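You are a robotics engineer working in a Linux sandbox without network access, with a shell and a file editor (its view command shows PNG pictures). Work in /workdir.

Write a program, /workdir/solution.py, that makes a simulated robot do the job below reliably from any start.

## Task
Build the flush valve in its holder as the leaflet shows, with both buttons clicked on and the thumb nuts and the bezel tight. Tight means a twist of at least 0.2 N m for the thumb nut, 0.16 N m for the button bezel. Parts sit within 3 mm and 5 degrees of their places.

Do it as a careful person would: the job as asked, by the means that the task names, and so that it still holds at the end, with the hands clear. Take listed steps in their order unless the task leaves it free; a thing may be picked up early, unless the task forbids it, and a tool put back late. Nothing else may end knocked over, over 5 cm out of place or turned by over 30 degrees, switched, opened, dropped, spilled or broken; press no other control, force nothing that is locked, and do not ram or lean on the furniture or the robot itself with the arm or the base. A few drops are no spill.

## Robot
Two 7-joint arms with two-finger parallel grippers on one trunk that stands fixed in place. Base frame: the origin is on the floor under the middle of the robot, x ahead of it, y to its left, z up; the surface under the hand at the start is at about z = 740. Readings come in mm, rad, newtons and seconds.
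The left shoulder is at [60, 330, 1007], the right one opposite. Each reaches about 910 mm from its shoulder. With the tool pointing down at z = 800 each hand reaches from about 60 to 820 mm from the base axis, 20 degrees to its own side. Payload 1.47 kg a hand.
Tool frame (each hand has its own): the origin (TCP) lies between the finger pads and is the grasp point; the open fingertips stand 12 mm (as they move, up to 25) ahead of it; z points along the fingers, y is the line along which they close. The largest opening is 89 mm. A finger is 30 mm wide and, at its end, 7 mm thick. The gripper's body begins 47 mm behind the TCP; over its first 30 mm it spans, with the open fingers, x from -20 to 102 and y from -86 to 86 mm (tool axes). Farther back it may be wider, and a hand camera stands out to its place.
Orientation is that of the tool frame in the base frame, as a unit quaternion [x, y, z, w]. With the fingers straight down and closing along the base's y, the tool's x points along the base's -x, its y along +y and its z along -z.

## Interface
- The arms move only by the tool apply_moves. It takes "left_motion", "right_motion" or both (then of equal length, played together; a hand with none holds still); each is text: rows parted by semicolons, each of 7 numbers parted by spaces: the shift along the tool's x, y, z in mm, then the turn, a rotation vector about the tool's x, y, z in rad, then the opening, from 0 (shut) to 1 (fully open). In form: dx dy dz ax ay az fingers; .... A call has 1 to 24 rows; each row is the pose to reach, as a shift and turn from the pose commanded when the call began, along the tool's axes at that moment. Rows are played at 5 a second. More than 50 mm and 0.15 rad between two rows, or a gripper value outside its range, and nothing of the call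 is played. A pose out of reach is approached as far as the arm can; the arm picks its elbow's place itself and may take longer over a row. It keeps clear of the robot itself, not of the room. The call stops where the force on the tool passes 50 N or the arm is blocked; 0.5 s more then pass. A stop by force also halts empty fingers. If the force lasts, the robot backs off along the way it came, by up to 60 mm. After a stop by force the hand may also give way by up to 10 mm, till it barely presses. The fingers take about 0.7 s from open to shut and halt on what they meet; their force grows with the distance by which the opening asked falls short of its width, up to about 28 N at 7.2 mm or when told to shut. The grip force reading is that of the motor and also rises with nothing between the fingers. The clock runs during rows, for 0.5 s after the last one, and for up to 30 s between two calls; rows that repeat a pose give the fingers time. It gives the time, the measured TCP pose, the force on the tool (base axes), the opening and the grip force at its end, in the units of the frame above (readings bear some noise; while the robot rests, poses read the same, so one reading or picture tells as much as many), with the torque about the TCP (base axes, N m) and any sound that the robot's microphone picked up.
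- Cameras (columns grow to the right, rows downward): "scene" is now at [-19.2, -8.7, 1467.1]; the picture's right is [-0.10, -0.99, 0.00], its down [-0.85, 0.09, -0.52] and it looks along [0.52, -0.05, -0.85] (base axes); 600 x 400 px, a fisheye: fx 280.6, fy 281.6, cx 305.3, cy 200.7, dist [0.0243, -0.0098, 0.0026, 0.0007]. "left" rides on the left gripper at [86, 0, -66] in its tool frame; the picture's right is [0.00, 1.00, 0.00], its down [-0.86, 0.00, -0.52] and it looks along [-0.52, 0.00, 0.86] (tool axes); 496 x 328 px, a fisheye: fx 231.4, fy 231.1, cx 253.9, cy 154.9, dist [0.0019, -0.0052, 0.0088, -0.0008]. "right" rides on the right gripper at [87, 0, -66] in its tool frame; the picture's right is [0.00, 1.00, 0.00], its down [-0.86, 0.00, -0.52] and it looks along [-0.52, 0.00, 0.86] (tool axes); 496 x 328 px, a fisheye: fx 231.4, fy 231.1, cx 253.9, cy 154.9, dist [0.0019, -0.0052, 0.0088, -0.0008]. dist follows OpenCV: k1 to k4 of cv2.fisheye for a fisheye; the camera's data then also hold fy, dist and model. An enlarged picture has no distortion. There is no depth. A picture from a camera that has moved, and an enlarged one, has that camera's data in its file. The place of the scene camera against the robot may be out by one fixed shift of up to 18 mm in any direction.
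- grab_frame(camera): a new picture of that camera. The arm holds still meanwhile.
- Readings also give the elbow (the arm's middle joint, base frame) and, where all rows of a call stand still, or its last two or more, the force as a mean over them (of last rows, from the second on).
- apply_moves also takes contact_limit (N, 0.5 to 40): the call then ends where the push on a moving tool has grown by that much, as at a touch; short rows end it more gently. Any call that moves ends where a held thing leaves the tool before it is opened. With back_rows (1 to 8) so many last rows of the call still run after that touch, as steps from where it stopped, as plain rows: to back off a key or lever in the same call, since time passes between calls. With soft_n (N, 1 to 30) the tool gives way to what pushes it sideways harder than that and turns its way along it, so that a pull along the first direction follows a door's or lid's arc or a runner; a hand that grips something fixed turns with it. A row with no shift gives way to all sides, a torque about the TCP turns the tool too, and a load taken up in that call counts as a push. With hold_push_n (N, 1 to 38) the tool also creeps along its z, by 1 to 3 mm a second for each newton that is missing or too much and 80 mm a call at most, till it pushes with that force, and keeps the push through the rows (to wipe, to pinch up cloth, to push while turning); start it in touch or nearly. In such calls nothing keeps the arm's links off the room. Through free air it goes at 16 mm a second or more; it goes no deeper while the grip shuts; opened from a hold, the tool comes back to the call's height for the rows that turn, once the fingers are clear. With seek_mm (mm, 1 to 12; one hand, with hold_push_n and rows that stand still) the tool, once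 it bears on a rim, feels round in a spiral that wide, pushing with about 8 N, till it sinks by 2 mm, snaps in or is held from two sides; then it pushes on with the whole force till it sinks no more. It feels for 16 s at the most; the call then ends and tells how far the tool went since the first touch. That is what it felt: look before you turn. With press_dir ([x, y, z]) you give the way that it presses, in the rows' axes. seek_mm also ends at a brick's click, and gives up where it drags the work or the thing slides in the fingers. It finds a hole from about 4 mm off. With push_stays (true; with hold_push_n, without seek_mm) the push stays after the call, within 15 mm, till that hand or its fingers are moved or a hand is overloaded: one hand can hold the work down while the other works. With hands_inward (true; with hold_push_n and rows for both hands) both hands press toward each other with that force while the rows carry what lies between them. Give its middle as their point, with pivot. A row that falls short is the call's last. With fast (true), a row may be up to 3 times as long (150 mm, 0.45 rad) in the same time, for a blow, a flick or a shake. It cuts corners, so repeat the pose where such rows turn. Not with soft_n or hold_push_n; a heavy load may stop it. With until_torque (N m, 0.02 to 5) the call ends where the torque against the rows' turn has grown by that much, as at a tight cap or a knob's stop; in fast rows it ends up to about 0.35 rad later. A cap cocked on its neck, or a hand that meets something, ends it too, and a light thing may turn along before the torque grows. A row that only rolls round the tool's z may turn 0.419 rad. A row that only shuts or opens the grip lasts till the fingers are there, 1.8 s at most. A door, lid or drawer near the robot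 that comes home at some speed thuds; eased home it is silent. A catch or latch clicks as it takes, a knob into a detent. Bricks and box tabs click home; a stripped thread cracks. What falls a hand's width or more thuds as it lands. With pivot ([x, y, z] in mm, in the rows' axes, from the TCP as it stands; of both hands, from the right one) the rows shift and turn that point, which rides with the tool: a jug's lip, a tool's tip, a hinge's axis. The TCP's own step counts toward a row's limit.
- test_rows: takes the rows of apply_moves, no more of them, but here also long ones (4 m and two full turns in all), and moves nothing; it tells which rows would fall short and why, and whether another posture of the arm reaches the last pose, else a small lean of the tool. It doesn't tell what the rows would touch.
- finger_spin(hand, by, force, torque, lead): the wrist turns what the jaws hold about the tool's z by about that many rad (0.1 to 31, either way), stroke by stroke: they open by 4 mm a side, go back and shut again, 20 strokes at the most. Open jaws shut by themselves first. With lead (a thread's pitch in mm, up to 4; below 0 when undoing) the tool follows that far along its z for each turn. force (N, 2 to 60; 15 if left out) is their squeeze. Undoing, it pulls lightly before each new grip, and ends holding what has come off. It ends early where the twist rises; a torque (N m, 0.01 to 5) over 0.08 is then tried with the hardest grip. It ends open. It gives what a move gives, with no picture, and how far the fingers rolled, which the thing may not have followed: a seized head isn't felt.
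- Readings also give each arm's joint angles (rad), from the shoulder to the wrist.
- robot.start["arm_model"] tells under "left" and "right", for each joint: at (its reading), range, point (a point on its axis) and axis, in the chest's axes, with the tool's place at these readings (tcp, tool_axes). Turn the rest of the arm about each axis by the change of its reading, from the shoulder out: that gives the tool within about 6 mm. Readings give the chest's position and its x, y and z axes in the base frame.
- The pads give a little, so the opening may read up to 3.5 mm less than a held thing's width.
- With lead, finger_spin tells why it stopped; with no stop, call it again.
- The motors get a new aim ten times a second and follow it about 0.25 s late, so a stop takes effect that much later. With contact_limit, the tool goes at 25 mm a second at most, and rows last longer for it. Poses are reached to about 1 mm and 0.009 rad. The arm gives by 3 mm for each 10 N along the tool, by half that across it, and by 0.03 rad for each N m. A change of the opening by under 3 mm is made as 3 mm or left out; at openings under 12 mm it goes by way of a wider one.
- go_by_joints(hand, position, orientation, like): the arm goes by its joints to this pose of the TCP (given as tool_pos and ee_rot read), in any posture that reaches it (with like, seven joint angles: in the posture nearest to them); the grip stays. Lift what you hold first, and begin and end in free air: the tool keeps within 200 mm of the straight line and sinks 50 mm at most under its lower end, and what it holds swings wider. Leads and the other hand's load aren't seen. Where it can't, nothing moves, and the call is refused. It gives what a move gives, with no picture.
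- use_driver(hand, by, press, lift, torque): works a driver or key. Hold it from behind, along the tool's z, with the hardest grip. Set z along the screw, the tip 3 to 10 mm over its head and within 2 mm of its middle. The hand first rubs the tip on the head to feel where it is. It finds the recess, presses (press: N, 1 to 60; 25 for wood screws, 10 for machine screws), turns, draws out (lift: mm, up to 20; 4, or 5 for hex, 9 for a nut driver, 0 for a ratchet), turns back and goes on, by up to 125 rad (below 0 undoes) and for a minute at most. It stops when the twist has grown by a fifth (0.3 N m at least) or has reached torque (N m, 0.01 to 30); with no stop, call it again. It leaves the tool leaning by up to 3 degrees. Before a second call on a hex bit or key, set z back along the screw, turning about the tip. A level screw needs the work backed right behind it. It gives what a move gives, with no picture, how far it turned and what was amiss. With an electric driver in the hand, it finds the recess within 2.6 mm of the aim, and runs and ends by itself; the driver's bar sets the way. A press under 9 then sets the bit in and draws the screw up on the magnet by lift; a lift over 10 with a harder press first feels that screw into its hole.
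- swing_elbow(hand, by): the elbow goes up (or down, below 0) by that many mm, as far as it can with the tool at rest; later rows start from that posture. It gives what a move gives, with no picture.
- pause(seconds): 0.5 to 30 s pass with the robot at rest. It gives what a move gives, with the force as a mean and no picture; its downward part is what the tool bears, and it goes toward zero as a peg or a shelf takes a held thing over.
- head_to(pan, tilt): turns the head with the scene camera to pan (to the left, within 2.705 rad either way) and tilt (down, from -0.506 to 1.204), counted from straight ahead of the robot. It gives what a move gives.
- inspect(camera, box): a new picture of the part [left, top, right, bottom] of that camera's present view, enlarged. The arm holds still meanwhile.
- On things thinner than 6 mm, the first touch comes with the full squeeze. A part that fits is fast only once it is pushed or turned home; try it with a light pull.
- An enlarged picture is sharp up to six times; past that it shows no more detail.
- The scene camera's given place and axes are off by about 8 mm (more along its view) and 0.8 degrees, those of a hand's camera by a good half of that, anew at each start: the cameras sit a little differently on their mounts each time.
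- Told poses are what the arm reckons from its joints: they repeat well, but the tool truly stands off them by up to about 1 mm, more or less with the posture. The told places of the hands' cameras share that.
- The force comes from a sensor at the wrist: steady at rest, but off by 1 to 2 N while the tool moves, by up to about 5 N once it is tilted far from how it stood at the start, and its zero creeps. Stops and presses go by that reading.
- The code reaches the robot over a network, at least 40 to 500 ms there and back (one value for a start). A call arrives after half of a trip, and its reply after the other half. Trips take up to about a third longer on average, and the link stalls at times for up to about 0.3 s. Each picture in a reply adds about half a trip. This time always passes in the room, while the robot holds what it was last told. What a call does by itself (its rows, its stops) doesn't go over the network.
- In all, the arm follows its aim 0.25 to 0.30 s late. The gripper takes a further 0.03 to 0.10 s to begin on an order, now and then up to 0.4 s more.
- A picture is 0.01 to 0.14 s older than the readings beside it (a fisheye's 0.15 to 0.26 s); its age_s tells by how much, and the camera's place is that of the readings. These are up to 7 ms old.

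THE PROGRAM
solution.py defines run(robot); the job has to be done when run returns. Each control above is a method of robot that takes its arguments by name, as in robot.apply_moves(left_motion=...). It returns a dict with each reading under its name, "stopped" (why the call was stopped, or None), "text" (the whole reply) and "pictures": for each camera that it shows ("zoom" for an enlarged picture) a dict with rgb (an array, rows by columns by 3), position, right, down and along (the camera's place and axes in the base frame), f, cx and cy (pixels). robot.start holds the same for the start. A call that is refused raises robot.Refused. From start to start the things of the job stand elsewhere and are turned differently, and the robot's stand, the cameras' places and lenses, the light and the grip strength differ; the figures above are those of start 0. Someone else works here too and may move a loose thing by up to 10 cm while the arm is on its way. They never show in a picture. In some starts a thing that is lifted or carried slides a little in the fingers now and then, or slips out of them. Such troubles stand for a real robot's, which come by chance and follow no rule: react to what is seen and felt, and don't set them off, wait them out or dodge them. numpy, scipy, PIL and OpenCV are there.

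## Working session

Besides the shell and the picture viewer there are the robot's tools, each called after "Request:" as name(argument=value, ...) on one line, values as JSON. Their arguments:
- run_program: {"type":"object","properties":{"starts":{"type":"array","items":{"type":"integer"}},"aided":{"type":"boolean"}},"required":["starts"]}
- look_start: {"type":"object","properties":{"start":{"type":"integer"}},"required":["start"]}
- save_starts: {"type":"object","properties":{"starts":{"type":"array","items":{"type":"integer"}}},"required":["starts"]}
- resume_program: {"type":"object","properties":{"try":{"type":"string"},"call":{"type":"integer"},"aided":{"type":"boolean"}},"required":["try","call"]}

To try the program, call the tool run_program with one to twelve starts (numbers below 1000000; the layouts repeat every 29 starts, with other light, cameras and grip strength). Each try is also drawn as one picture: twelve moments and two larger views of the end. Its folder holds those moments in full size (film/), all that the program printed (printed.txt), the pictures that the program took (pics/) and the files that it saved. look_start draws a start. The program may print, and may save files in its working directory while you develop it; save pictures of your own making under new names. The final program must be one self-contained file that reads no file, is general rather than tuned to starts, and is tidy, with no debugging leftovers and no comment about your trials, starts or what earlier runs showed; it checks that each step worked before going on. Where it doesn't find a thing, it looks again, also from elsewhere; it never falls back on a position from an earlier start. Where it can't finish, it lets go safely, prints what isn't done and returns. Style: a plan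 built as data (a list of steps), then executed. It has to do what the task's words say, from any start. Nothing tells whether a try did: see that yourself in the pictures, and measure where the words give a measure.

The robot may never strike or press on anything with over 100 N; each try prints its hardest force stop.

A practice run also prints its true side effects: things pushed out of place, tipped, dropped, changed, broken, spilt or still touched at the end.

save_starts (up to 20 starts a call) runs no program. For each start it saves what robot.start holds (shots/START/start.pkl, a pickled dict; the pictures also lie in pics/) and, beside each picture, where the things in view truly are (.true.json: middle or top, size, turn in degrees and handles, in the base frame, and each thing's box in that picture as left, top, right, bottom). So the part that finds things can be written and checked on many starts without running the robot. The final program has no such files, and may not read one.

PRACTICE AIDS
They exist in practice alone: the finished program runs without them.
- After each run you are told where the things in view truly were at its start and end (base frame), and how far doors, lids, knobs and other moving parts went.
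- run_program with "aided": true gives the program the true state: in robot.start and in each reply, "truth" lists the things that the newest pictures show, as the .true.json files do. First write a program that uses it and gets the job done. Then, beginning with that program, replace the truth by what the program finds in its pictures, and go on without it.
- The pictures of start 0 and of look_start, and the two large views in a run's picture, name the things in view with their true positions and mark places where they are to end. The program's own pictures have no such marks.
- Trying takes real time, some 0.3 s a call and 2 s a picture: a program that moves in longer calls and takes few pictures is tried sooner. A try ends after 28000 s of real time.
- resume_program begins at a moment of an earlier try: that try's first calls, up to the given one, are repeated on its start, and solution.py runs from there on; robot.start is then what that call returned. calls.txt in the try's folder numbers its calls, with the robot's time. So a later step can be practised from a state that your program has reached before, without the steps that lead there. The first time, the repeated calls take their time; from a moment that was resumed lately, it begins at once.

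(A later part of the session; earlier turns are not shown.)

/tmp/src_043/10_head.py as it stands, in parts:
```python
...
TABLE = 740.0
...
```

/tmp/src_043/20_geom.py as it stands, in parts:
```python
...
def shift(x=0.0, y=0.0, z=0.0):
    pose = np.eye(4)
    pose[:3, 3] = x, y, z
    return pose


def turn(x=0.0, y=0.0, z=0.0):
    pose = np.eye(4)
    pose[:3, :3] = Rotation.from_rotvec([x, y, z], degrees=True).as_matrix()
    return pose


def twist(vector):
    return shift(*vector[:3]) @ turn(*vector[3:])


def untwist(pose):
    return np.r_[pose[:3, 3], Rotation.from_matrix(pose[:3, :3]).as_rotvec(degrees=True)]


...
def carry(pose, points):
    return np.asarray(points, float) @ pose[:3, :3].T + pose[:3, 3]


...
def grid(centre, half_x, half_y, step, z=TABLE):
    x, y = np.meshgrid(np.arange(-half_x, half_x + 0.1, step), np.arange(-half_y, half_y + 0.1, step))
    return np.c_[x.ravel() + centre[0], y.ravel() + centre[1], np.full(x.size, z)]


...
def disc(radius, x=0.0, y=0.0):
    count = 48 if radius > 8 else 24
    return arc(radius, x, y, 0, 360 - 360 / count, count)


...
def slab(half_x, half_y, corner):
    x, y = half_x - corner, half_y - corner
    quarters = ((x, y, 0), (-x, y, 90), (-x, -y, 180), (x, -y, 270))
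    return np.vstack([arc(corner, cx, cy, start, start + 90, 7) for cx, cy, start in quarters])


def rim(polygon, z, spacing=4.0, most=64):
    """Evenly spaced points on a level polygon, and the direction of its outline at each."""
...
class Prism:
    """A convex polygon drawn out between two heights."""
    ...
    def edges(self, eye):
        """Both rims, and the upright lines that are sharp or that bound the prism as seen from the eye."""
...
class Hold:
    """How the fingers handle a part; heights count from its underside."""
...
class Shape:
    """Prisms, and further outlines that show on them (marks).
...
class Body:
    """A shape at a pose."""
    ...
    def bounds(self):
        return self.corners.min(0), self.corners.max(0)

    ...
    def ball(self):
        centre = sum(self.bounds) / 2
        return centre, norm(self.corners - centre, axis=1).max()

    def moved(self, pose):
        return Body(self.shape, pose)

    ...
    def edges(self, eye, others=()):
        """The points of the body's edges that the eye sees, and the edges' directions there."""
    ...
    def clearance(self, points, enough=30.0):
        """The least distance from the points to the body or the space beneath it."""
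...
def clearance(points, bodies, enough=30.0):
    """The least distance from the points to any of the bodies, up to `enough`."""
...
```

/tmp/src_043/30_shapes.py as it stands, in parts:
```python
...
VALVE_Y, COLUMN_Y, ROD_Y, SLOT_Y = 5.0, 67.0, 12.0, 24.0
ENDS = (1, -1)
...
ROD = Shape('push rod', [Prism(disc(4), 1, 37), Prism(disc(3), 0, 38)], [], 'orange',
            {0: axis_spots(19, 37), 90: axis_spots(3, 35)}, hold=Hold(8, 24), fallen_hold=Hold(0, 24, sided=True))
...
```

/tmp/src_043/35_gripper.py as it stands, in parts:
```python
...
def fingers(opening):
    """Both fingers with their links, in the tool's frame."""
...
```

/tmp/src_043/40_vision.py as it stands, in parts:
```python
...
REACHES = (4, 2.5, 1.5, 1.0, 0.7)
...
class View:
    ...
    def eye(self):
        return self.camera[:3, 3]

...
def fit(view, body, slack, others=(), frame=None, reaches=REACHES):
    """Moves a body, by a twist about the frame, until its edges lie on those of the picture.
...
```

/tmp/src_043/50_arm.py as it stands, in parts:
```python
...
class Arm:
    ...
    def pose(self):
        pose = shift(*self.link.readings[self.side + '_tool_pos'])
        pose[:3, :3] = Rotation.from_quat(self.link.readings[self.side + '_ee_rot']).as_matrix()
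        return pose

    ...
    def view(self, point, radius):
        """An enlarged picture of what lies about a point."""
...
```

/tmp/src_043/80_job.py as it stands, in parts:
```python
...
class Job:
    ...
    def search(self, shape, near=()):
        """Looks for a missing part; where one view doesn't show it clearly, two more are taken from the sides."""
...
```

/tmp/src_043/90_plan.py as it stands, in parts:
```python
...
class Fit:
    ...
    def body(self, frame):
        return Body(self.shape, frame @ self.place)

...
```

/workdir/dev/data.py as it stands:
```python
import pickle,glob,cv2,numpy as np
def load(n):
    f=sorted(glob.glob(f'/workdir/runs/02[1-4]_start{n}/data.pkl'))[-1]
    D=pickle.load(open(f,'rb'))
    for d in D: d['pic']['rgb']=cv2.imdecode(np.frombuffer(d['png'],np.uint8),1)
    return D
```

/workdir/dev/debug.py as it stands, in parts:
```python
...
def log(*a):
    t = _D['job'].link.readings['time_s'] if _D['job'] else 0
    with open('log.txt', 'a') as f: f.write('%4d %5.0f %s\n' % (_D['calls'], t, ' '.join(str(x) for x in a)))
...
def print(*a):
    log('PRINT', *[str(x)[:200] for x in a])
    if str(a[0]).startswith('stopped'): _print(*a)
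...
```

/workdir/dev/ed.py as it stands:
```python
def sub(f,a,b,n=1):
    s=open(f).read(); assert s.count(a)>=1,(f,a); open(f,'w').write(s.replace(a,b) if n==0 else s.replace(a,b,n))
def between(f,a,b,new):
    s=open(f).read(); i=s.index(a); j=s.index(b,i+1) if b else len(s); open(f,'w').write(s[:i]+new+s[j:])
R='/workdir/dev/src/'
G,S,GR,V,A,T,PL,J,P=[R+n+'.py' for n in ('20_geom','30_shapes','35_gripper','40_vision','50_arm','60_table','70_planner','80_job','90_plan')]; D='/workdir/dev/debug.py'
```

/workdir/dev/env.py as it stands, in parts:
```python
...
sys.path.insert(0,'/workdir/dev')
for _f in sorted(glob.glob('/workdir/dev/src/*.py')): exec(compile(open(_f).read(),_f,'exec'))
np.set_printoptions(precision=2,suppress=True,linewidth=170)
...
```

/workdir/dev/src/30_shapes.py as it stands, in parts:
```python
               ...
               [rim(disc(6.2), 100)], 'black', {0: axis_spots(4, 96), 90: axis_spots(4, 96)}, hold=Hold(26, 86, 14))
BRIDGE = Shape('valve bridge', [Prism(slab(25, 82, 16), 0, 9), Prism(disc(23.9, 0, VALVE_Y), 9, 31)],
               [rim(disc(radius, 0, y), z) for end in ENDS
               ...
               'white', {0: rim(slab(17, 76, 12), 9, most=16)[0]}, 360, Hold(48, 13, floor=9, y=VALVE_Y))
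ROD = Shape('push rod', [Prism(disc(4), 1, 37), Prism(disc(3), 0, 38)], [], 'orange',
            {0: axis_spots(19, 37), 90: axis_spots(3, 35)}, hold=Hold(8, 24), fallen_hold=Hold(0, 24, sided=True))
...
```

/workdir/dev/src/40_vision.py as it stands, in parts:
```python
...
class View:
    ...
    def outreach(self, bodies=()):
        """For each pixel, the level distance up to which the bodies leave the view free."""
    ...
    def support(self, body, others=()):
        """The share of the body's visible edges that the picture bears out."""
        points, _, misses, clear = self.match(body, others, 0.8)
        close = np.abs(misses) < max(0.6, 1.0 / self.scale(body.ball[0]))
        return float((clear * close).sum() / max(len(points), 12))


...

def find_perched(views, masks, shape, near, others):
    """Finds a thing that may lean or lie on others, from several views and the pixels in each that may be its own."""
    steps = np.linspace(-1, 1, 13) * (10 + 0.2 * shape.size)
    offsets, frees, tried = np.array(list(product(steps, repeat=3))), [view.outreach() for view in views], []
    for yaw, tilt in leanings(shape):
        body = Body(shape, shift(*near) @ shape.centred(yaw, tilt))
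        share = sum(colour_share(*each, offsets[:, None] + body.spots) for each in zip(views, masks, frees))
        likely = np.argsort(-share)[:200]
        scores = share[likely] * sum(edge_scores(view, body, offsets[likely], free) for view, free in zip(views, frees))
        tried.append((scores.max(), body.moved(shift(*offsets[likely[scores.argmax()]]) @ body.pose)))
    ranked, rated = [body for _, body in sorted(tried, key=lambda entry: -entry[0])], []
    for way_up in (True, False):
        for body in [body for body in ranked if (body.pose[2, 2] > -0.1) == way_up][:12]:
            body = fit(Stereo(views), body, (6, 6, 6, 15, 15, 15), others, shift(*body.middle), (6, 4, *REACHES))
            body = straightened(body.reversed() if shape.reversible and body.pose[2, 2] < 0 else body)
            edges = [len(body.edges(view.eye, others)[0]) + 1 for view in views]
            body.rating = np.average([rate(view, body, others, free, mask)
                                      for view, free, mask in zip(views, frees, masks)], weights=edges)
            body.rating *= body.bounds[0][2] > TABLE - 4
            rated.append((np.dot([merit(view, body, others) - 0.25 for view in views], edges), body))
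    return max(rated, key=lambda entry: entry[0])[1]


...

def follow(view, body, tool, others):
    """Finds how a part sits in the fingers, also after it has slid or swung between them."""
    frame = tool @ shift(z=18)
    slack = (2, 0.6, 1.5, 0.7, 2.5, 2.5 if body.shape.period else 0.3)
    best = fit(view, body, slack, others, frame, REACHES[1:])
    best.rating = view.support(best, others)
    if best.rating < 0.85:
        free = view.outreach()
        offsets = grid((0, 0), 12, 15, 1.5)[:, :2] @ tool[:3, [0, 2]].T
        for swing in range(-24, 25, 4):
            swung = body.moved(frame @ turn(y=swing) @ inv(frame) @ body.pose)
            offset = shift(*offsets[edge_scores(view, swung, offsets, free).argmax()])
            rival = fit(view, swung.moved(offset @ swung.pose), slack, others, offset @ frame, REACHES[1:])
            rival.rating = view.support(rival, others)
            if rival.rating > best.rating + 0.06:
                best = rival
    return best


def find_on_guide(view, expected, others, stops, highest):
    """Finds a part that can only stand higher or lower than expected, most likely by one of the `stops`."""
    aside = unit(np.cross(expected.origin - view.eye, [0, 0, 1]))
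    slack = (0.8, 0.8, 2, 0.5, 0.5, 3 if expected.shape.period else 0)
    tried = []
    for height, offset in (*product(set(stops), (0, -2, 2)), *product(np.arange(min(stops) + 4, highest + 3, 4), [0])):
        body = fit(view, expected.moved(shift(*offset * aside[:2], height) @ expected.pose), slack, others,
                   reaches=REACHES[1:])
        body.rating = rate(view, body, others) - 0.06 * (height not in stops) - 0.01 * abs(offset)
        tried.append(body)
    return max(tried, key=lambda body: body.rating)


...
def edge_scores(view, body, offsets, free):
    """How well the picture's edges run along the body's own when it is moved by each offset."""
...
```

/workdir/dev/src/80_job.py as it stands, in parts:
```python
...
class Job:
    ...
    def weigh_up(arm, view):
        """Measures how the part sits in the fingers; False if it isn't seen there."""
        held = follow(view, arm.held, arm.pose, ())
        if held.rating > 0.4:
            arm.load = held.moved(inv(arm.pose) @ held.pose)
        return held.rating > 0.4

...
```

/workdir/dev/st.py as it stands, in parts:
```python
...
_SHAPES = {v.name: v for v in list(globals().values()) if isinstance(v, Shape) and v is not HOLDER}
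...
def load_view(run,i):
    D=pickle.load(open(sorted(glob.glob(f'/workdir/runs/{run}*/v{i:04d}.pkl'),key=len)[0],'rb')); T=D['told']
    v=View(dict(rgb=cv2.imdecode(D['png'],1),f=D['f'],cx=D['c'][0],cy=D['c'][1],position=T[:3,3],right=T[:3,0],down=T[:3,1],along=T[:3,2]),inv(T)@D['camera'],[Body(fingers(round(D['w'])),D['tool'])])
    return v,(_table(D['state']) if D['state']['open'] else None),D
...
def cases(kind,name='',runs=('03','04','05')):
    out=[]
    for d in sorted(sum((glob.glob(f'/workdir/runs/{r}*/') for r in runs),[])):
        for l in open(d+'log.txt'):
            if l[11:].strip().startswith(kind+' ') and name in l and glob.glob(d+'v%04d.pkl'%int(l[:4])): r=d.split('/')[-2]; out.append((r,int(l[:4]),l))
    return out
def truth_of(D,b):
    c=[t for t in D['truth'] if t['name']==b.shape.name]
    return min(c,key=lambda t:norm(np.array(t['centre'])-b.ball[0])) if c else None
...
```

View /tmp/t.png

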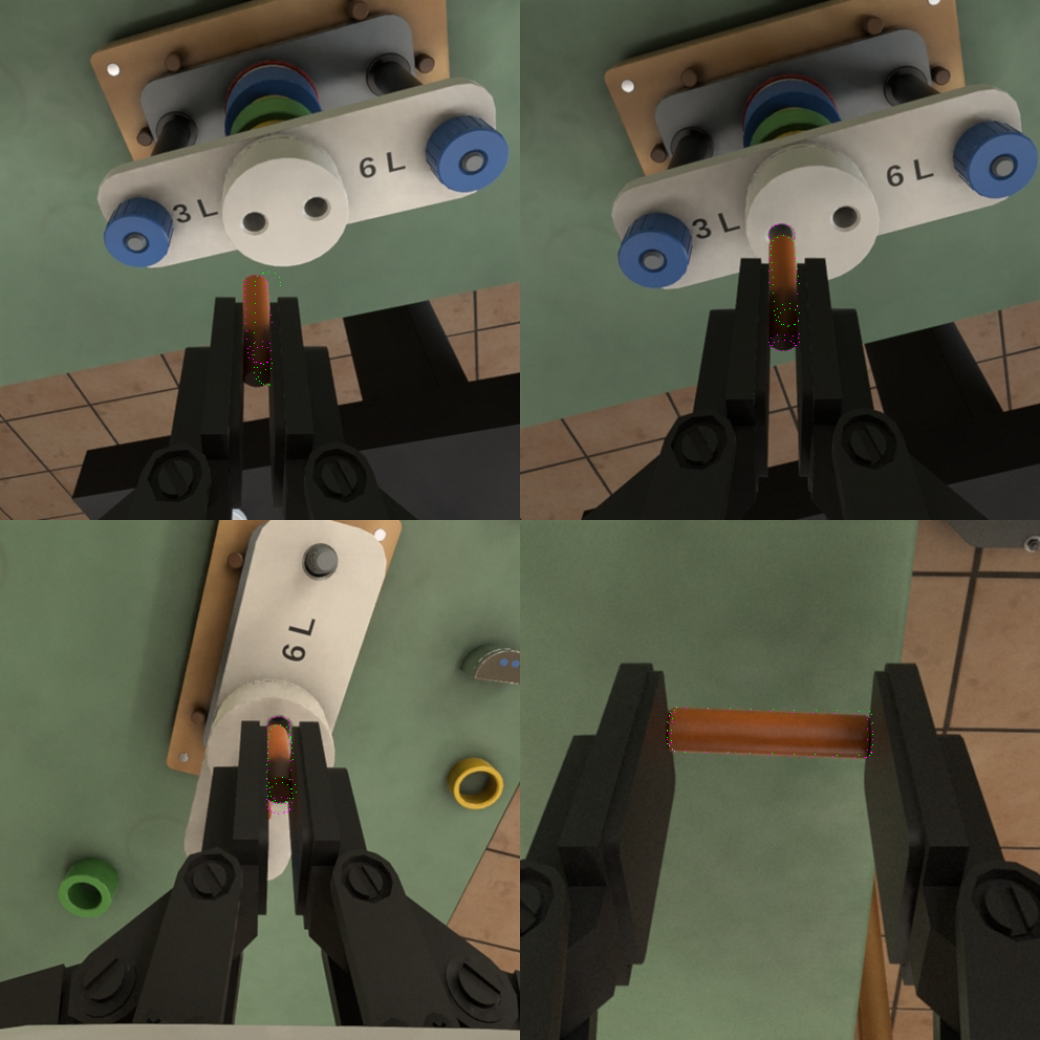

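```bash
cd /workdir; cat >> dev/st.py <<'E'
def held_case(r,n):
    v,tb,D=load_view(r,n)
    L=[a['load'] for a in D['state']['arms'] if a['load']][0]
    return v,tb,D,Body(_SHAPES[L[0]],D['tool']@L[1])
E
cat > /tmp/c.py <<'E'
exec(open('/workdir/dev/st.py').read())
def rivals(view, body, tool, others=()):
    frame = tool @ shift(z=18)
    slack = (2, 0.6, 1.5, 0.7, 2.5, 2.5 if body.shape.period else 0.3)
    best = fit(view, body, slack, others, frame, REACHES[1:])
    best.rating = view.support(best, others); out=[best]
    if best.rating < 0.85:
        free = view.outreach()
        offsets = grid((0, 0), 12, 15, 1.5)[:, :2] @ tool[:3, [0, 2]].T
        for swing in range(-24, 25, 4):
            swung = body.moved(frame @ turn(y=swing) @ inv(frame) @ body.pose)
            sc=edge_scores(view, swung, offsets, free)
            for k in (0,0.006):
                offset = shift(*offsets[(sc-k*norm(offsets,axis=1)).argmax()])
                rival = fit(view, swung.moved(offset @ swung.pose), slack, others, offset @ frame, REACHES[1:])
                rival.rating = view.support(rival, others); rival.k=k; out.append(rival)
    for b in out: b.change=untwist(inv(frame)@b.pose@inv(body.pose)@frame)
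    return out
rng=np.random.default_rng(0); res=[]
C=[c for c in cases('held','',('039','040','041','043')) if 'truth' in c[2]]
part=int(sys.argv[1])
for r,n,l in C[part::2]:
    v,tb,D,b=held_case(r,n); t=truth_of(D,b)
    if b.shape is not ROD and rng.random()<0.55: continue
    R0=rivals(v,b,D['tool']); good=min(R0,key=lambda x:norm(x.ball[0]-t['centre']))
    ok=norm(R0[0].ball[0]-t['centre'])<2.5
    if ok: good=R0[0]
    pack=lambda Rr:[(x.rating,x.change,getattr(x,'k',-1),norm((x.origin-good.origin)[:2]),norm(x.origin-good.origin)) for x in Rr]
    res.append((r,n,b.shape.name,0,pack(R0)))
    if ok:
        f=D['tool']@shift(z=18)
        for m in (1,2):
            p=np.r_[rng.normal()*2,0,rng.normal()*3,0,rng.normal()*4,0]*m
            res.append((r,n,b.shape.name,m,pack(rivals(v,good.moved(f@twist(p)@inv(f)@good.pose),D['tool']))))
pickle.dump(res,open(f'/tmp/fol{part}.pkl','wb'))
E
(time timeout 560 python /tmp/c.py 0) 2>&1 | tail -3 & timeout 560 python /tmp/c.py 1; wait
cat > /tmp/d.py <<'E'
import pickle,numpy as np
from numpy.linalg import norm
res=sum((pickle.load(open(f'/tmp/fol{k}.pkl','rb')) for k in (0,1)),[])
def old(R):
    b=R[0]
    for x in R[1:]:
        if x[2]==0 and x[0]>b[0]+0.06: b=x
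    return b
def new(k,a,b,c): return lambda R:max([x for x in R if x[2] in (k,-1)],key=lambda x:x[0]-a*norm(x[1][:3])-b*norm(x[1][3:])+c*(x[2]==-1))
for name,f in [('old',old)]+[(str(p),new(*p)) for p in ((0,.005,.003,.03),(.006,.005,.003,.03),(.006,.01,.005,0),(.006,.01,.005,.03),(.006,.015,.008,0),(.006,.02,.01,0),(.006,.03,.01,0))]:
    row=[name.ljust(28)]
    for rod in (1,0):
        for m in (0,1,2):
            e=np.array([f(x[4])[3] for x in res if x[3]==m and ('rod' in x[2])==rod]); row.append('%d: %.2f >2:%d >5:%d |'%(len(e),e.mean(),(e>2).sum(),(e>5).sum()))
    print(*row)
E
python /tmp/d.py
```

```text
real	0m44.978s
user	0m44.210s
sys	0m0.367s
old                          82: 0.26 >2:4 >5:2 | 71: 1.94 >2:18 >5:10 | 71: 2.38 >2:27 >5:9 | 267: 0.01 >2:0 >5:0 | 246: 0.55 >2:10 >5:2 | 246: 0.70 >2:12 >5:4 |
(0, 0.005, 0.003, 0.03)      82: 0.26 >2:4 >5:2 | 71: 1.76 >2:17 >5:9 | 71: 2.09 >2:28 >5:6 | 267: 0.01 >2:0 >5:0 | 246: 0.36 >2:5 >5:0 | 246: 0.44 >2:6 >5:1 |
(0.006, 0.005, 0.003, 0.03)  82: 0.34 >2:4 >5:2 | 71: 1.50 >2:17 >5:7 | 71: 2.05 >2:21 >5:6 | 267: 0.02 >2:0 >5:0 | 246: 0.36 >2:2 >5:1 | 246: 0.43 >2:5 >5:1 |
(0.006, 0.01, 0.005, 0)      82: 0.42 >2:4 >5:3 | 71: 1.43 >2:15 >5:7 | 71: 2.16 >2:24 >5:6 | 267: 0.02 >2:0 >5:0 | 246: 0.29 >2:1 >5:0 | 246: 0.43 >2:5 >5:1 |
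(0.006, 0.01, 0.005, 0.03)   82: 0.43 >2:4 >5:3 | 71: 1.43 >2:15 >5:7 | 71: 2.14 >2:23 >5:6 | 267: 0.02 >2:0 >5:0 | 246: 0.29 >2:1 >5:0 | 246: 0.42 >2:4 >5:1 |
(0.006, 0.015, 0.008, 0)     82: 0.42 >2:4 >5:3 | 71: 1.43 >2:15 >5:7 | 71: 2.15 >2:25 >5:5 | 267: 0.02 >2:0 >5:0 | 246: 0.29 >2:1 >5:0 | 246: 0.43 >2:5 >5:1 |
(0.006, 0.02, 0.01, 0)       82: 0.42 >2:4 >5:3 | 71: 1.39 >2:15 >5:7 | 71: 2.28 >2:29 >5:5 | 267: 0.02 >2:0 >5:0 | 246: 0.29 >2:1 >5:0 | 246: 0.49 >2:9 >5:2 |
(0.006, 0.03, 0.01, 0)       82: 0.45 >2:4 >5:3 | 71: 1.34 >2:15 >5:6 | 71: 2.25 >2:30 >5:6 | 267: 0.02 >2:0 >5:0 | 246: 0.31 >2:2 >5:0 | 246: 0.62 >2:15 >5:5 |
```

```bash
cd /workdir; cat dev/slides.py | head -20; for d in runs/039* runs/040* runs/038*; do grep -H "  held" $d/log.txt; done 2>/dev/null | python3 -c "
import sys,re
for l in sys.stdin:
    m=re.search(r'held (.*?) \[.* r([\d.]+) d \[(.*?)\]',l)
    if not m: continue
    d=[float(x) for x in m.group(3).split()]
    if max(map(abs,d[:3]))>1.8 or max(map(abs,d[3:]))>3.5: print(l[5:].replace('/log.txt','')[:18],m.group(1),m.group(2),d)
" | tail -50; grep -c "slipped" runs/0{38,39,40}*/log.txt | grep -v ":0"
```

```text
import glob,re,sys,numpy as np
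for d in sorted(sum((glob.glob(f'/workdir/runs/{a}*/') for a in sys.argv[1:]),[])):
    out=[];n=0;t0=0
    for l in open(d+'log.txt'):
        t=l[11:].strip()
        if t.startswith('TAKE'): n+=1; first=True
        if t.startswith('spot'): t0=float(l[5:11])
        if t.startswith('slide'): first=False
        if t.startswith('held') and first:
            dd=np.array([float(x) for x in re.search(r' d \[(.*?)\]',t).group(1).split()])
            if np.linalg.norm(dd[:3])>2.2 or abs(dd[3:]).max()>3: out.append('%s@%s %s'%(t.split('[')[0][5:].strip()[-12:],l[:4].strip(),dd.round().astype(int).tolist()))
        if 'slipped' in t: out.append('SLIP %s +%ds'%(t.split(': the ')[-1][:12],float(l[5:11])-t0))
    print(d.split('/')[-2],n,'; '.join(out))
040_start0: 689  1 small flush button 0.85 [-1.7, -0.5, 2.2, 0.0, 2.2, 1.5]
040_start0: 771  1 button bezel 0.96 [2.5, -0.4, -1.9, -0.0, 1.3, -0.0]
040_start10: 323   column spacer 0.90 [-2.0, -0.3, 1.7, 0.2, 0.5, 0.0]
040_start12:  64   valve seal 0.81 [-2.9, -0.4, 2.5, -0.0, -0.4, -0.0]
040_start12:1127   button bezel 0.78 [-10.9, -0.1, 11.0, 0.2, -19.6, -0.1]
040_start13: 294   column spacer 0.87 [-1.1, 0.2, 1.9, 0.1, 0.4, 0.0]
040_start13: 661   small flush button 0.98 [-2.0, -0.1, 0.8, -0.4, -1.2, 0.9]
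040_start14:  65   valve seal 0.95 [1.9, -0.4, -2.0, -0.5, 0.7, -0.0]
040_start14: 407   thumb nut 0.98 [2.1, 0.5, -1.3, -0.2, 3.8, -0.0]
040_start14: 694   small flush button 0.96 [1.4, 0.3, -1.1, 0.1, -3.9, -0.4]
040_start16: 648   push rod 0.68 [-10.9, -2.9, 14.6, 3.2, -7.5, -0.1]
040_start16: 652   push rod 0.88 [8.2, -0.9, -10.9, -1.8, 20.5, -0.2]
040_start16: 822   small flush button 0.95 [-3.2, -0.3, 4.2, 0.1, 8.5, 1.2]
040_start16:1072   button bezel 0.99 [-0.8, 0.6, 0.8, 0.6, -3.7, -0.0]
040_start6: 201    float collar 0.89 [-0.8, -0.6, 0.1, 0.0, -4.7, 0.0]
040_start7: 649  1 small flush button 0.94 [-0.5, 0.1, 1.8, 0.1, 7.7, -1.1]
runs/038_start4/log.txt:1
runs/039_start9/log.txt:1
runs/040_start12/log.txt:4
runs/040_start15/log.txt:1
runs/040_start16/log.txt:3
```

```bash
cd /workdir; cat > /tmp/e.py <<'E'
exec(open('/workdir/dev/ed.py').read())
between(V,'def follow(','def find_on_guide','''def follow(view, body, tool):
    """Finds how a part sits in the fingers. It may have slid or swung between them, though seldom far."""
    def fitted(change):
        start = body.moved(frame @ change @ inv(frame) @ body.pose)
        seen = fit(view, start, (2, 0.6, 1.5, 0.7, 2.5, 2.5 if body.shape.period else 0.3), (),
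                   frame @ shift(*change[:3, 3]), REACHES[1:])
        seen.rating = view.support(seen)
        return seen

    def likelihood(seen):
        change = untwist(inv(frame) @ seen.pose @ inv(body.pose) @ frame)
        return seen.rating - 0.015 * norm(change[:3]) - 0.008 * norm(change[3:])

    frame, slides = tool @ shift(z=18), grid((0, 0), 12, 15, 1.5, 0)[:, [0, 2, 1]]
    tried, free = [fitted(np.eye(4))], view.outreach()
    for swing in range(-24, 25, 4) if tried[0].rating < 0.85 else ():
        swung = body.moved(frame @ turn(y=swing) @ inv(frame) @ body.pose)
        scores = edge_scores(view, swung, slides @ tool[:3, :3].T, free) - 0.006 * norm(slides, axis=1)
        tried.append(fitted(shift(*slides[scores.argmax()]) @ turn(y=swing)))
    return max(tried, key=likelihood)


''')
sub(J,'follow(view, arm.held, arm.pose, ())','follow(view, arm.held, arm.pose)')
sub(V,'''            body.rating *= body.bounds[0][2] > TABLE - 4
''','''            exposed = max(count / (len(body.edges(view.eye)[0]) + 1) for count, view in zip(edges, views))
            body.rating *= min(1, exposed / 0.75) * is_borne(body, others)
''')
sub(V,'''def find_perched(''','''def is_borne(body, others):
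    """Whether a body touches the table or another thing."""
    gap = body.bounds[0][2] - TABLE
    return gap > -4 and min(gap, clearance(carry(body.pose, body.shape.skin), others)) < 5


def find_perched(''')
# the bridge lies along x
between(S,"BRIDGE = Shape(","ROD = Shape(",'''BRIDGE = Shape('valve bridge', [Prism(slab(82, 25, 16), 0, 9), Prism(disc(23.9, VALVE_Y), 9, 31)],
               [rim(disc(radius, x), z) for end in ENDS for radius, x, z in
                ((5.6, COLUMN_Y * end, 0.6), (5.6, COLUMN_Y * end, 8.4), (4.35, VALVE_Y + ROD_Y * end, 30.4))],
               'white', {tilt: rim(slab(76, 17, 12), z, most=16)[0] for tilt, z in ((0, 9), (180, 0))}, 360,
               Hold(48, 13, floor=9, x=VALVE_Y), Hold(0, 13, sided=True, short=66), (70, -70))
''')
E
python /tmp/e.py; grep -n "lean\b\|\.lean\|hold\.y\|, 30" dev/src/*.py | grep -v '"""' | cut -c1-200; cat dev/t_plan.py dev/t_survey.py
```

```text
dev/src/20_geom.py:184:    Once it has fallen over, it is held by `fallen_hold`; let go at a tilt of `lean`, it rights itself.
dev/src/20_geom.py:195:    lean: float = 0.0
dev/src/30_shapes.py:20:                 ring_rests(outer, bore, height), 0, Hold(2 * outer, low, 2 * bore + 2), Hold(0, 1, sided=True), 30)
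dev/src/30_shapes.py:58:             hold=Hold(20, 6, 13, floor=4), fallen_hold=Hold(0, -12, sided=True, gives=29), lean=62)
dev/src/30_shapes.py:61:             hold=Hold(28, 78), lean=15)
dev/src/30_shapes.py:70:                ((5.6, COLUMN_Y * end, 0.6), (5.6, COLUMN_Y * end, 8.4), (4.35, VALVE_Y + ROD_Y * end, 30.4))],
dev/src/30_shapes.py:79:              {**ring_rests(28, 22.6, 33), 180: ring_spots(26.5, 0)}, 0, Hold(56.5, 17, 47), Hold(0, 6, sided=True), 30,
dev/src/70_planner.py:78:            middle, closing = carry(part.pose, [hold.x, hold.y, height]), turn(z=yaw + skew)[:3, 1]
dev/src/70_planner.py:88:        tilts, nudges = (0, 15, 30, 45, 60, -20), [(0, 0)]
dev/src/70_planner.py:140:        for by in (0, 30, -30, 60, -60, 90, -90, 120, -120, 150, -150, 180) if shape.period or tilt % 180 or turned else (0,):
dev/src/70_planner.py:160:        lean = shape.lean * (stood_up and not part.upright)
dev/src/70_planner.py:162:        for stop in self.stops(*rest, turned=lean) if grips else ():
dev/src/70_planner.py:163:            goal = shift(*stop.origin) @ shape.resting(attitude(stop.pose)[0], lean) if lean else stop.pose
dev/src/70_planner.py:216:    for turned, tilt, back, higher in product(range(-120, 121, 30), (0, 15, 30, 45), range(0, 201, 50), (0, 90)):
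dev/src/80_job.py:91:                error, holder = calibrate(views, holder, (30, 30, 0.5, 0.05, 0.05, 3), (5, 5, 6, 0.6, 0.6, 0.6))
dev/src/80_job.py:336:        headings = attitude(self.table.frame)[0] + step.yaw + np.arange(0, 360, 30)
dev/src/90_plan.py:164:        arm, tool = job.hover(step, height, hold.width + 8, range(0, 360, 30))
# offline planner check on the true layouts (with make room)
exec(open('/workdir/dev/tune.py').read().split("if __name__")[0])
from layouts import things
class FakeLink:
    def __init__(s,n): s.readings=pickle.load(open(f'/workdir/shots/{n}/start.pkl','rb'))
class FJ: pass
def setup(n):
    T=things(n); Bs=[t['centre'][:2] for t in T if 'base' in t['name']]; C=np.array(Bs[0]) if Bs else holder_xy(T); L=FakeLink(n); arms=[Arm(L,'left'),Arm(L,'right')]
    plan=make_plan(); tb=Table(Counter([RACK]+[s.shape for s in plan if isinstance(s,Fit)]))
    H=shift(*C,TABLE); tb.block=Body(BLOCK,H); tb.built[FOOTING]=Body(BASE,H)
    tb.loose=[true_body(t) for t in T if t['name'] in SH]+[Body(RACK,shift(*(C-[30,285]),TABLE))]
    c=tb.cells; tb.open=((c[:,0]>C[0]-225)&(c[:,0]<C[0]+400)&(abs(c[:,1]-C[1])<750)).reshape(151,-1)
    tb.clutter=[Body(Shape('c',[Prism(box(C[0]+255,C[0]+600,C[1]-20,C[1]+400),0,270)]),shift(z=TABLE))]
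    return arms,plan,tb,C
def tag(m,part): return '%s%d'%(m.grip.arm.side[0].upper(),round(tilt_of(m.grip.tool)))+'x'*int(abs(m.grip.width-part.shape.hold.width)>.2)+('(%.0f)'%m.cost if m.cost>5 else '')
def first(f,arms,tb,part): return next(f(Planner(arms,tb,part)),None) or next(f(Planner(arms,tb,part,True)),None)
def solve(arms,tb,part,st):
    s=''
    for k in range(4):
        m=first(lambda P:P.options(st),arms,tb,part)
        if m is None: s+='NONE '+st.shape.name; break
        s+=tag(m,part)
        if m.final: break
        s+='>'; new=part.moved(raised(m.goal,-1)); tb.swap(part,new); part=new
    tb.swap(part); return s
if __name__=='__main__':
  for n in map(int,sys.argv[1:]) if sys.argv[1:] else range(20):
    arms,plan,tb,C=setup(n); out=[]; t0=time.time(); j=FJ(); j.arms=arms; j.table=tb
    for k in range(4):
        for part in plan[1].hemmed_in(j):
            m=first(lambda P:P.shunts(),arms,tb,part); out.append('[room %s %s]'%(part.shape.name,m and tag(m,part)))
            if m: tb.swap(part,part.moved(raised(m.goal,-1))); break
        else: break
    for st in plan:
        if not isinstance(st,Fit): continue
        part=tb.next_for(st); out.append(solve(arms,tb,part,st) if part else '?'); tb.built[st]=Body(st.shape,tb.frame@st.place@shift(z=-st.sinks))
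    print(n,C,' '.join(out),'%.0fs'%(time.time()-t0),flush=True)
exec(open('/workdir/dev/tune.py').read().split("if __name__")[0])
NEED={SEAL:1,TUBE:1,LARGE_FLOAT:1,SMALL_FLOAT:1,COLLAR:2,NUT:2,SPACER:2,BRIDGE:1,ROD:2,LARGE_BUTTON:1,SMALL_BUTTON:1,BEZEL:1,RACK:1}
def report(tb,T):
    B=[true_body(t) for t in T if t['name'] in SH]; out=[]
    for b in tb.loose:
        if b.shape is RACK: continue
        t=min([x for x in B if x.shape is b.shape],key=lambda x:norm(x.middle-b.middle)); e=norm(t.middle-b.middle)
        a=norm(untwist(inv(t.pose)@b.pose)[3:]) if b.shape.period else abs(attitude(b.pose)[1])
        if e>10 or a>8 or b.rating<.55: out.append('%s e%.0f a%.0f r%.2f'%(b.shape.name,e,a,b.rating))
    return out,[s.name for f in FAMILIES for s in f if tb.missing(s)]
if __name__=='__main__':
  for n in map(int,sys.argv[1:]) if sys.argv[1:] else STARTS:
    D=load(n); T=all_truth(D); C=holder_xy(T); t0=time.time()
    v=View(mosaic([d['pic'] for d in D if d['tag']=='tile']))
    H=find(v,HOLDER,grid((580,0),330,400,5),least=0.2)[0]; t1=time.time()
    Ht=Body(HOLDER,cal[n,'right' if n==5 else 'left'][1])
    E,_=calibrate([v],Ht,np.zeros(6),(12,12,15,.9,.9,.9))
    tb=Table(dict(NEED)); tb.block=Body(BLOCK,Ht.pose); tb.built={0:Body(BASE,Ht.pose)}
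    tb.chart(v,95); tb.gather(v); tb.gather(v); tb.chart(v,50)
    print(n,'%.1f %.1fs'%(t1-t0,time.time()-t1),untwist(E),*report(tb,T),'back',int(min(c.bounds[0][0] for c in tb.clutter)-C[0]))
    pickle.dump([(b.shape.name,b.pose) for b in tb.loose]+[('open',tb.open)],open(f'/tmp/survey{n}.pkl','wb'))
    im=draw(v,tb.things(),others=tb.things())
    for c in tb.clutter: cv2.polylines(im,[np.int32(v.project(c.corners[:4]))],True,(255,255,0),2)
    for u in v.project(tb.cells[~tb.open.ravel()]): cv2.circle(im,tuple(np.int32(u)),1,(0,0,255),-1)
  show([im],size=1300)
```

```bash
cd /workdir; sed -i "s#glob.glob('/workdir/dev/src/\*.py')#glob.glob(__import__('os').environ.get('SRC','/workdir/dev/src')+'/*.py')#" dev/env.py; grep -n -A12 "def true_body" dev/tune.py; (SRC=/tmp/src_043 timeout 500 python dev/t_plan.py 0 1 2 3 4 5 6 7 8 9 > /tmp/plan_old_a.txt 2>&1 &  SRC=/tmp/src_043 timeout 500 python dev/t_plan.py 10 11 12 13 14 15 16 17 18 19 > /tmp/plan_old_b.txt 2>&1; wait); cat /tmp/plan_old_[ab].txt
```

```text
6:def true_body(t):
7-    s=SH[t['name']]; x,y,_=t['centre']; z=t['foot_top_z'][0]
8-    if s is BRIDGE: return Body(s,shift(x,y,z)@turn(z=t['yaw']+90))
9-    if s is LARGE_BUTTON: return Body(s,shift(x,y,z)@turn(z=t['yaw'])@shift(2.5,0,0))
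10-    if s is SMALL_BUTTON and t['tilt']>45: return Body(s,shift(x,y,TABLE+9)@turn(z=t['yaw']+180)@turn(y=90)@shift(0,0,-12))
11-    if s is SMALL_BUTTON: return Body(s,shift(x,y,z)@turn(z=t['yaw']+180)@shift(-.5,0,0))
12-    return Body(s,shift(x,y,z))
13-def groups(body,eye):
14-    own=carry(inv(body.pose),eye); L=[('mark%d'%i,m) for i,m in enumerate(body.shape.marks)]
15-    for i,p in enumerate(body.shape.prisms):
16-        e=p.edges(own); L+=[('p%d low'%i,e[0]),('p%d top'%i,e[1])]+[('p%d side'%i,x) for x in e[2:]]
17-    return L
18-def analyse(pairs,label):
0 [595.  -5.] L0 L0 L0 R0 R15 L0 L0 R0 L0 R0 R0 R0 R0 R0(7) R0x>L60(11)>R0x R0 9s
1 [595.  95.] L0 L15 L0 L0 L0 L0 L0 R0 L0 L0 R0 L0 L15(7) R0x>L0x R60(14)>R0x>L0x L0 5s
2 [595.  -5.] L0 L15 L0 L15(6) L0 L0 R0 R0 R0 R0 R0 R0 R0 R0(6) L0x(5)>L60(11)>R0x R15 7s
3 [545. 145.] L0 L0 L0 R0 L0 L0 L0 R15 L0 L0 R0 L0 L0 R0x>L0x L0x>L60(11)>L0x L15 8s
4 [595.  45.] [room large flush button L0(11)] L0 L0 L0 L0 R0 L0 R15 R0 R0 L0(5) R0 R0 R0 L0x R0x>L60(11)>L0x R0 13s
5 [595.  95.] L0 L0 L0 L0 L0 L0 L0 R0 L0 L0 R30 L0 L15(7) L0x R0x>L60(11)>L0x L15 8s
6 [595.  -5.] L0 L0 L0 L0 L0 L0 L15 R0 L0 R0 R0 R0 R0 R0(6) R15x(10)>L60(11)>R0x R0 7s
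7 [645.  45.] L0 R15 L0 L15 L0 L0 L0 R0 L0 R15 R15 ? ? L0(6) R0x>L60(11)>L0x R15 6s
8 [595. 145.] L0 L0 L0 L0(6) L0 L0 L0 L0 L0 L0 L0 L0 L0 L0x L15x>L60(11)>L0x R15 8s
9 [695. 145.] [room float collar L15] L0 L0 L0 L15(5) L15 L0 L15 R30 L0 L0 L15 ? ? L0x R45(12)>R60(11)>R0x>L0x R30(5) 6s
10 [595. -55.] L0 R0 L0 R15(6) L0 L0 R0 R0 R0 R0 R0 R0 R0 R0x R0x>L60(11)>R0x R0 8s
11 [595.  45.] L0 L0 R0 L0 L0 R0 L0 R15 L0 L30(7) R0 R0 R0 R15x(6)>L0x R0x>L60(11)>L0x R15 8s
12 [595.  -5.] L0 R30 L0 R0 L0 L0 R0 R0 L0 R0 R0 R0 R0 R30(9)>R0x R60(11)>R0x(5) R0 5s
13 [595. -55.] L0 L0 L0 R15 R0 L0 R0 R15 L0 R0 R0 R0 R0 R-20(10)>R0x R0x>L60(11)>R0x R0 8s
14 [545.  45.] [room thumb nut L0] R0 L0 L0 L0 L0 L0 R0 R0 L0 R0 L0 R0 R0 L0x R60(13)>R0x R0 8s
15 [545.  45.] L0 L0 L0 L0 R0 L0 R0 R0 R0 L0 R0 R0 ? R0x L0x>L60(11)>L0x R0 9s
16 [595.  95.] L0 L0 L0 L0 L0 L0 R15 R0 L0 L0 R15 L0 L15(7) R0x>L0x L0x>L60(11)>L0x R30(6) 9s
17 [595.  -5.] L0 L15 L0 L0 L0 R-20(8)>L0 R0 R0 L0 R0 R0 R0 R0 R0x L0x>L60(11)>R0x R0 9s
18 [445. 145.] L0 L0 L0 R0 L0 L0 L0 R0 L0 R0 L15 L0 R0 R0x(5) R0x>R60(12)>L0x R0 8s
19 [595. -55.] L0 R0 L0 L0 L0 L0 R0 R0 R0 L0 ? R0 R0 R0x R0x>L60(11)>R0x R0 8s
```

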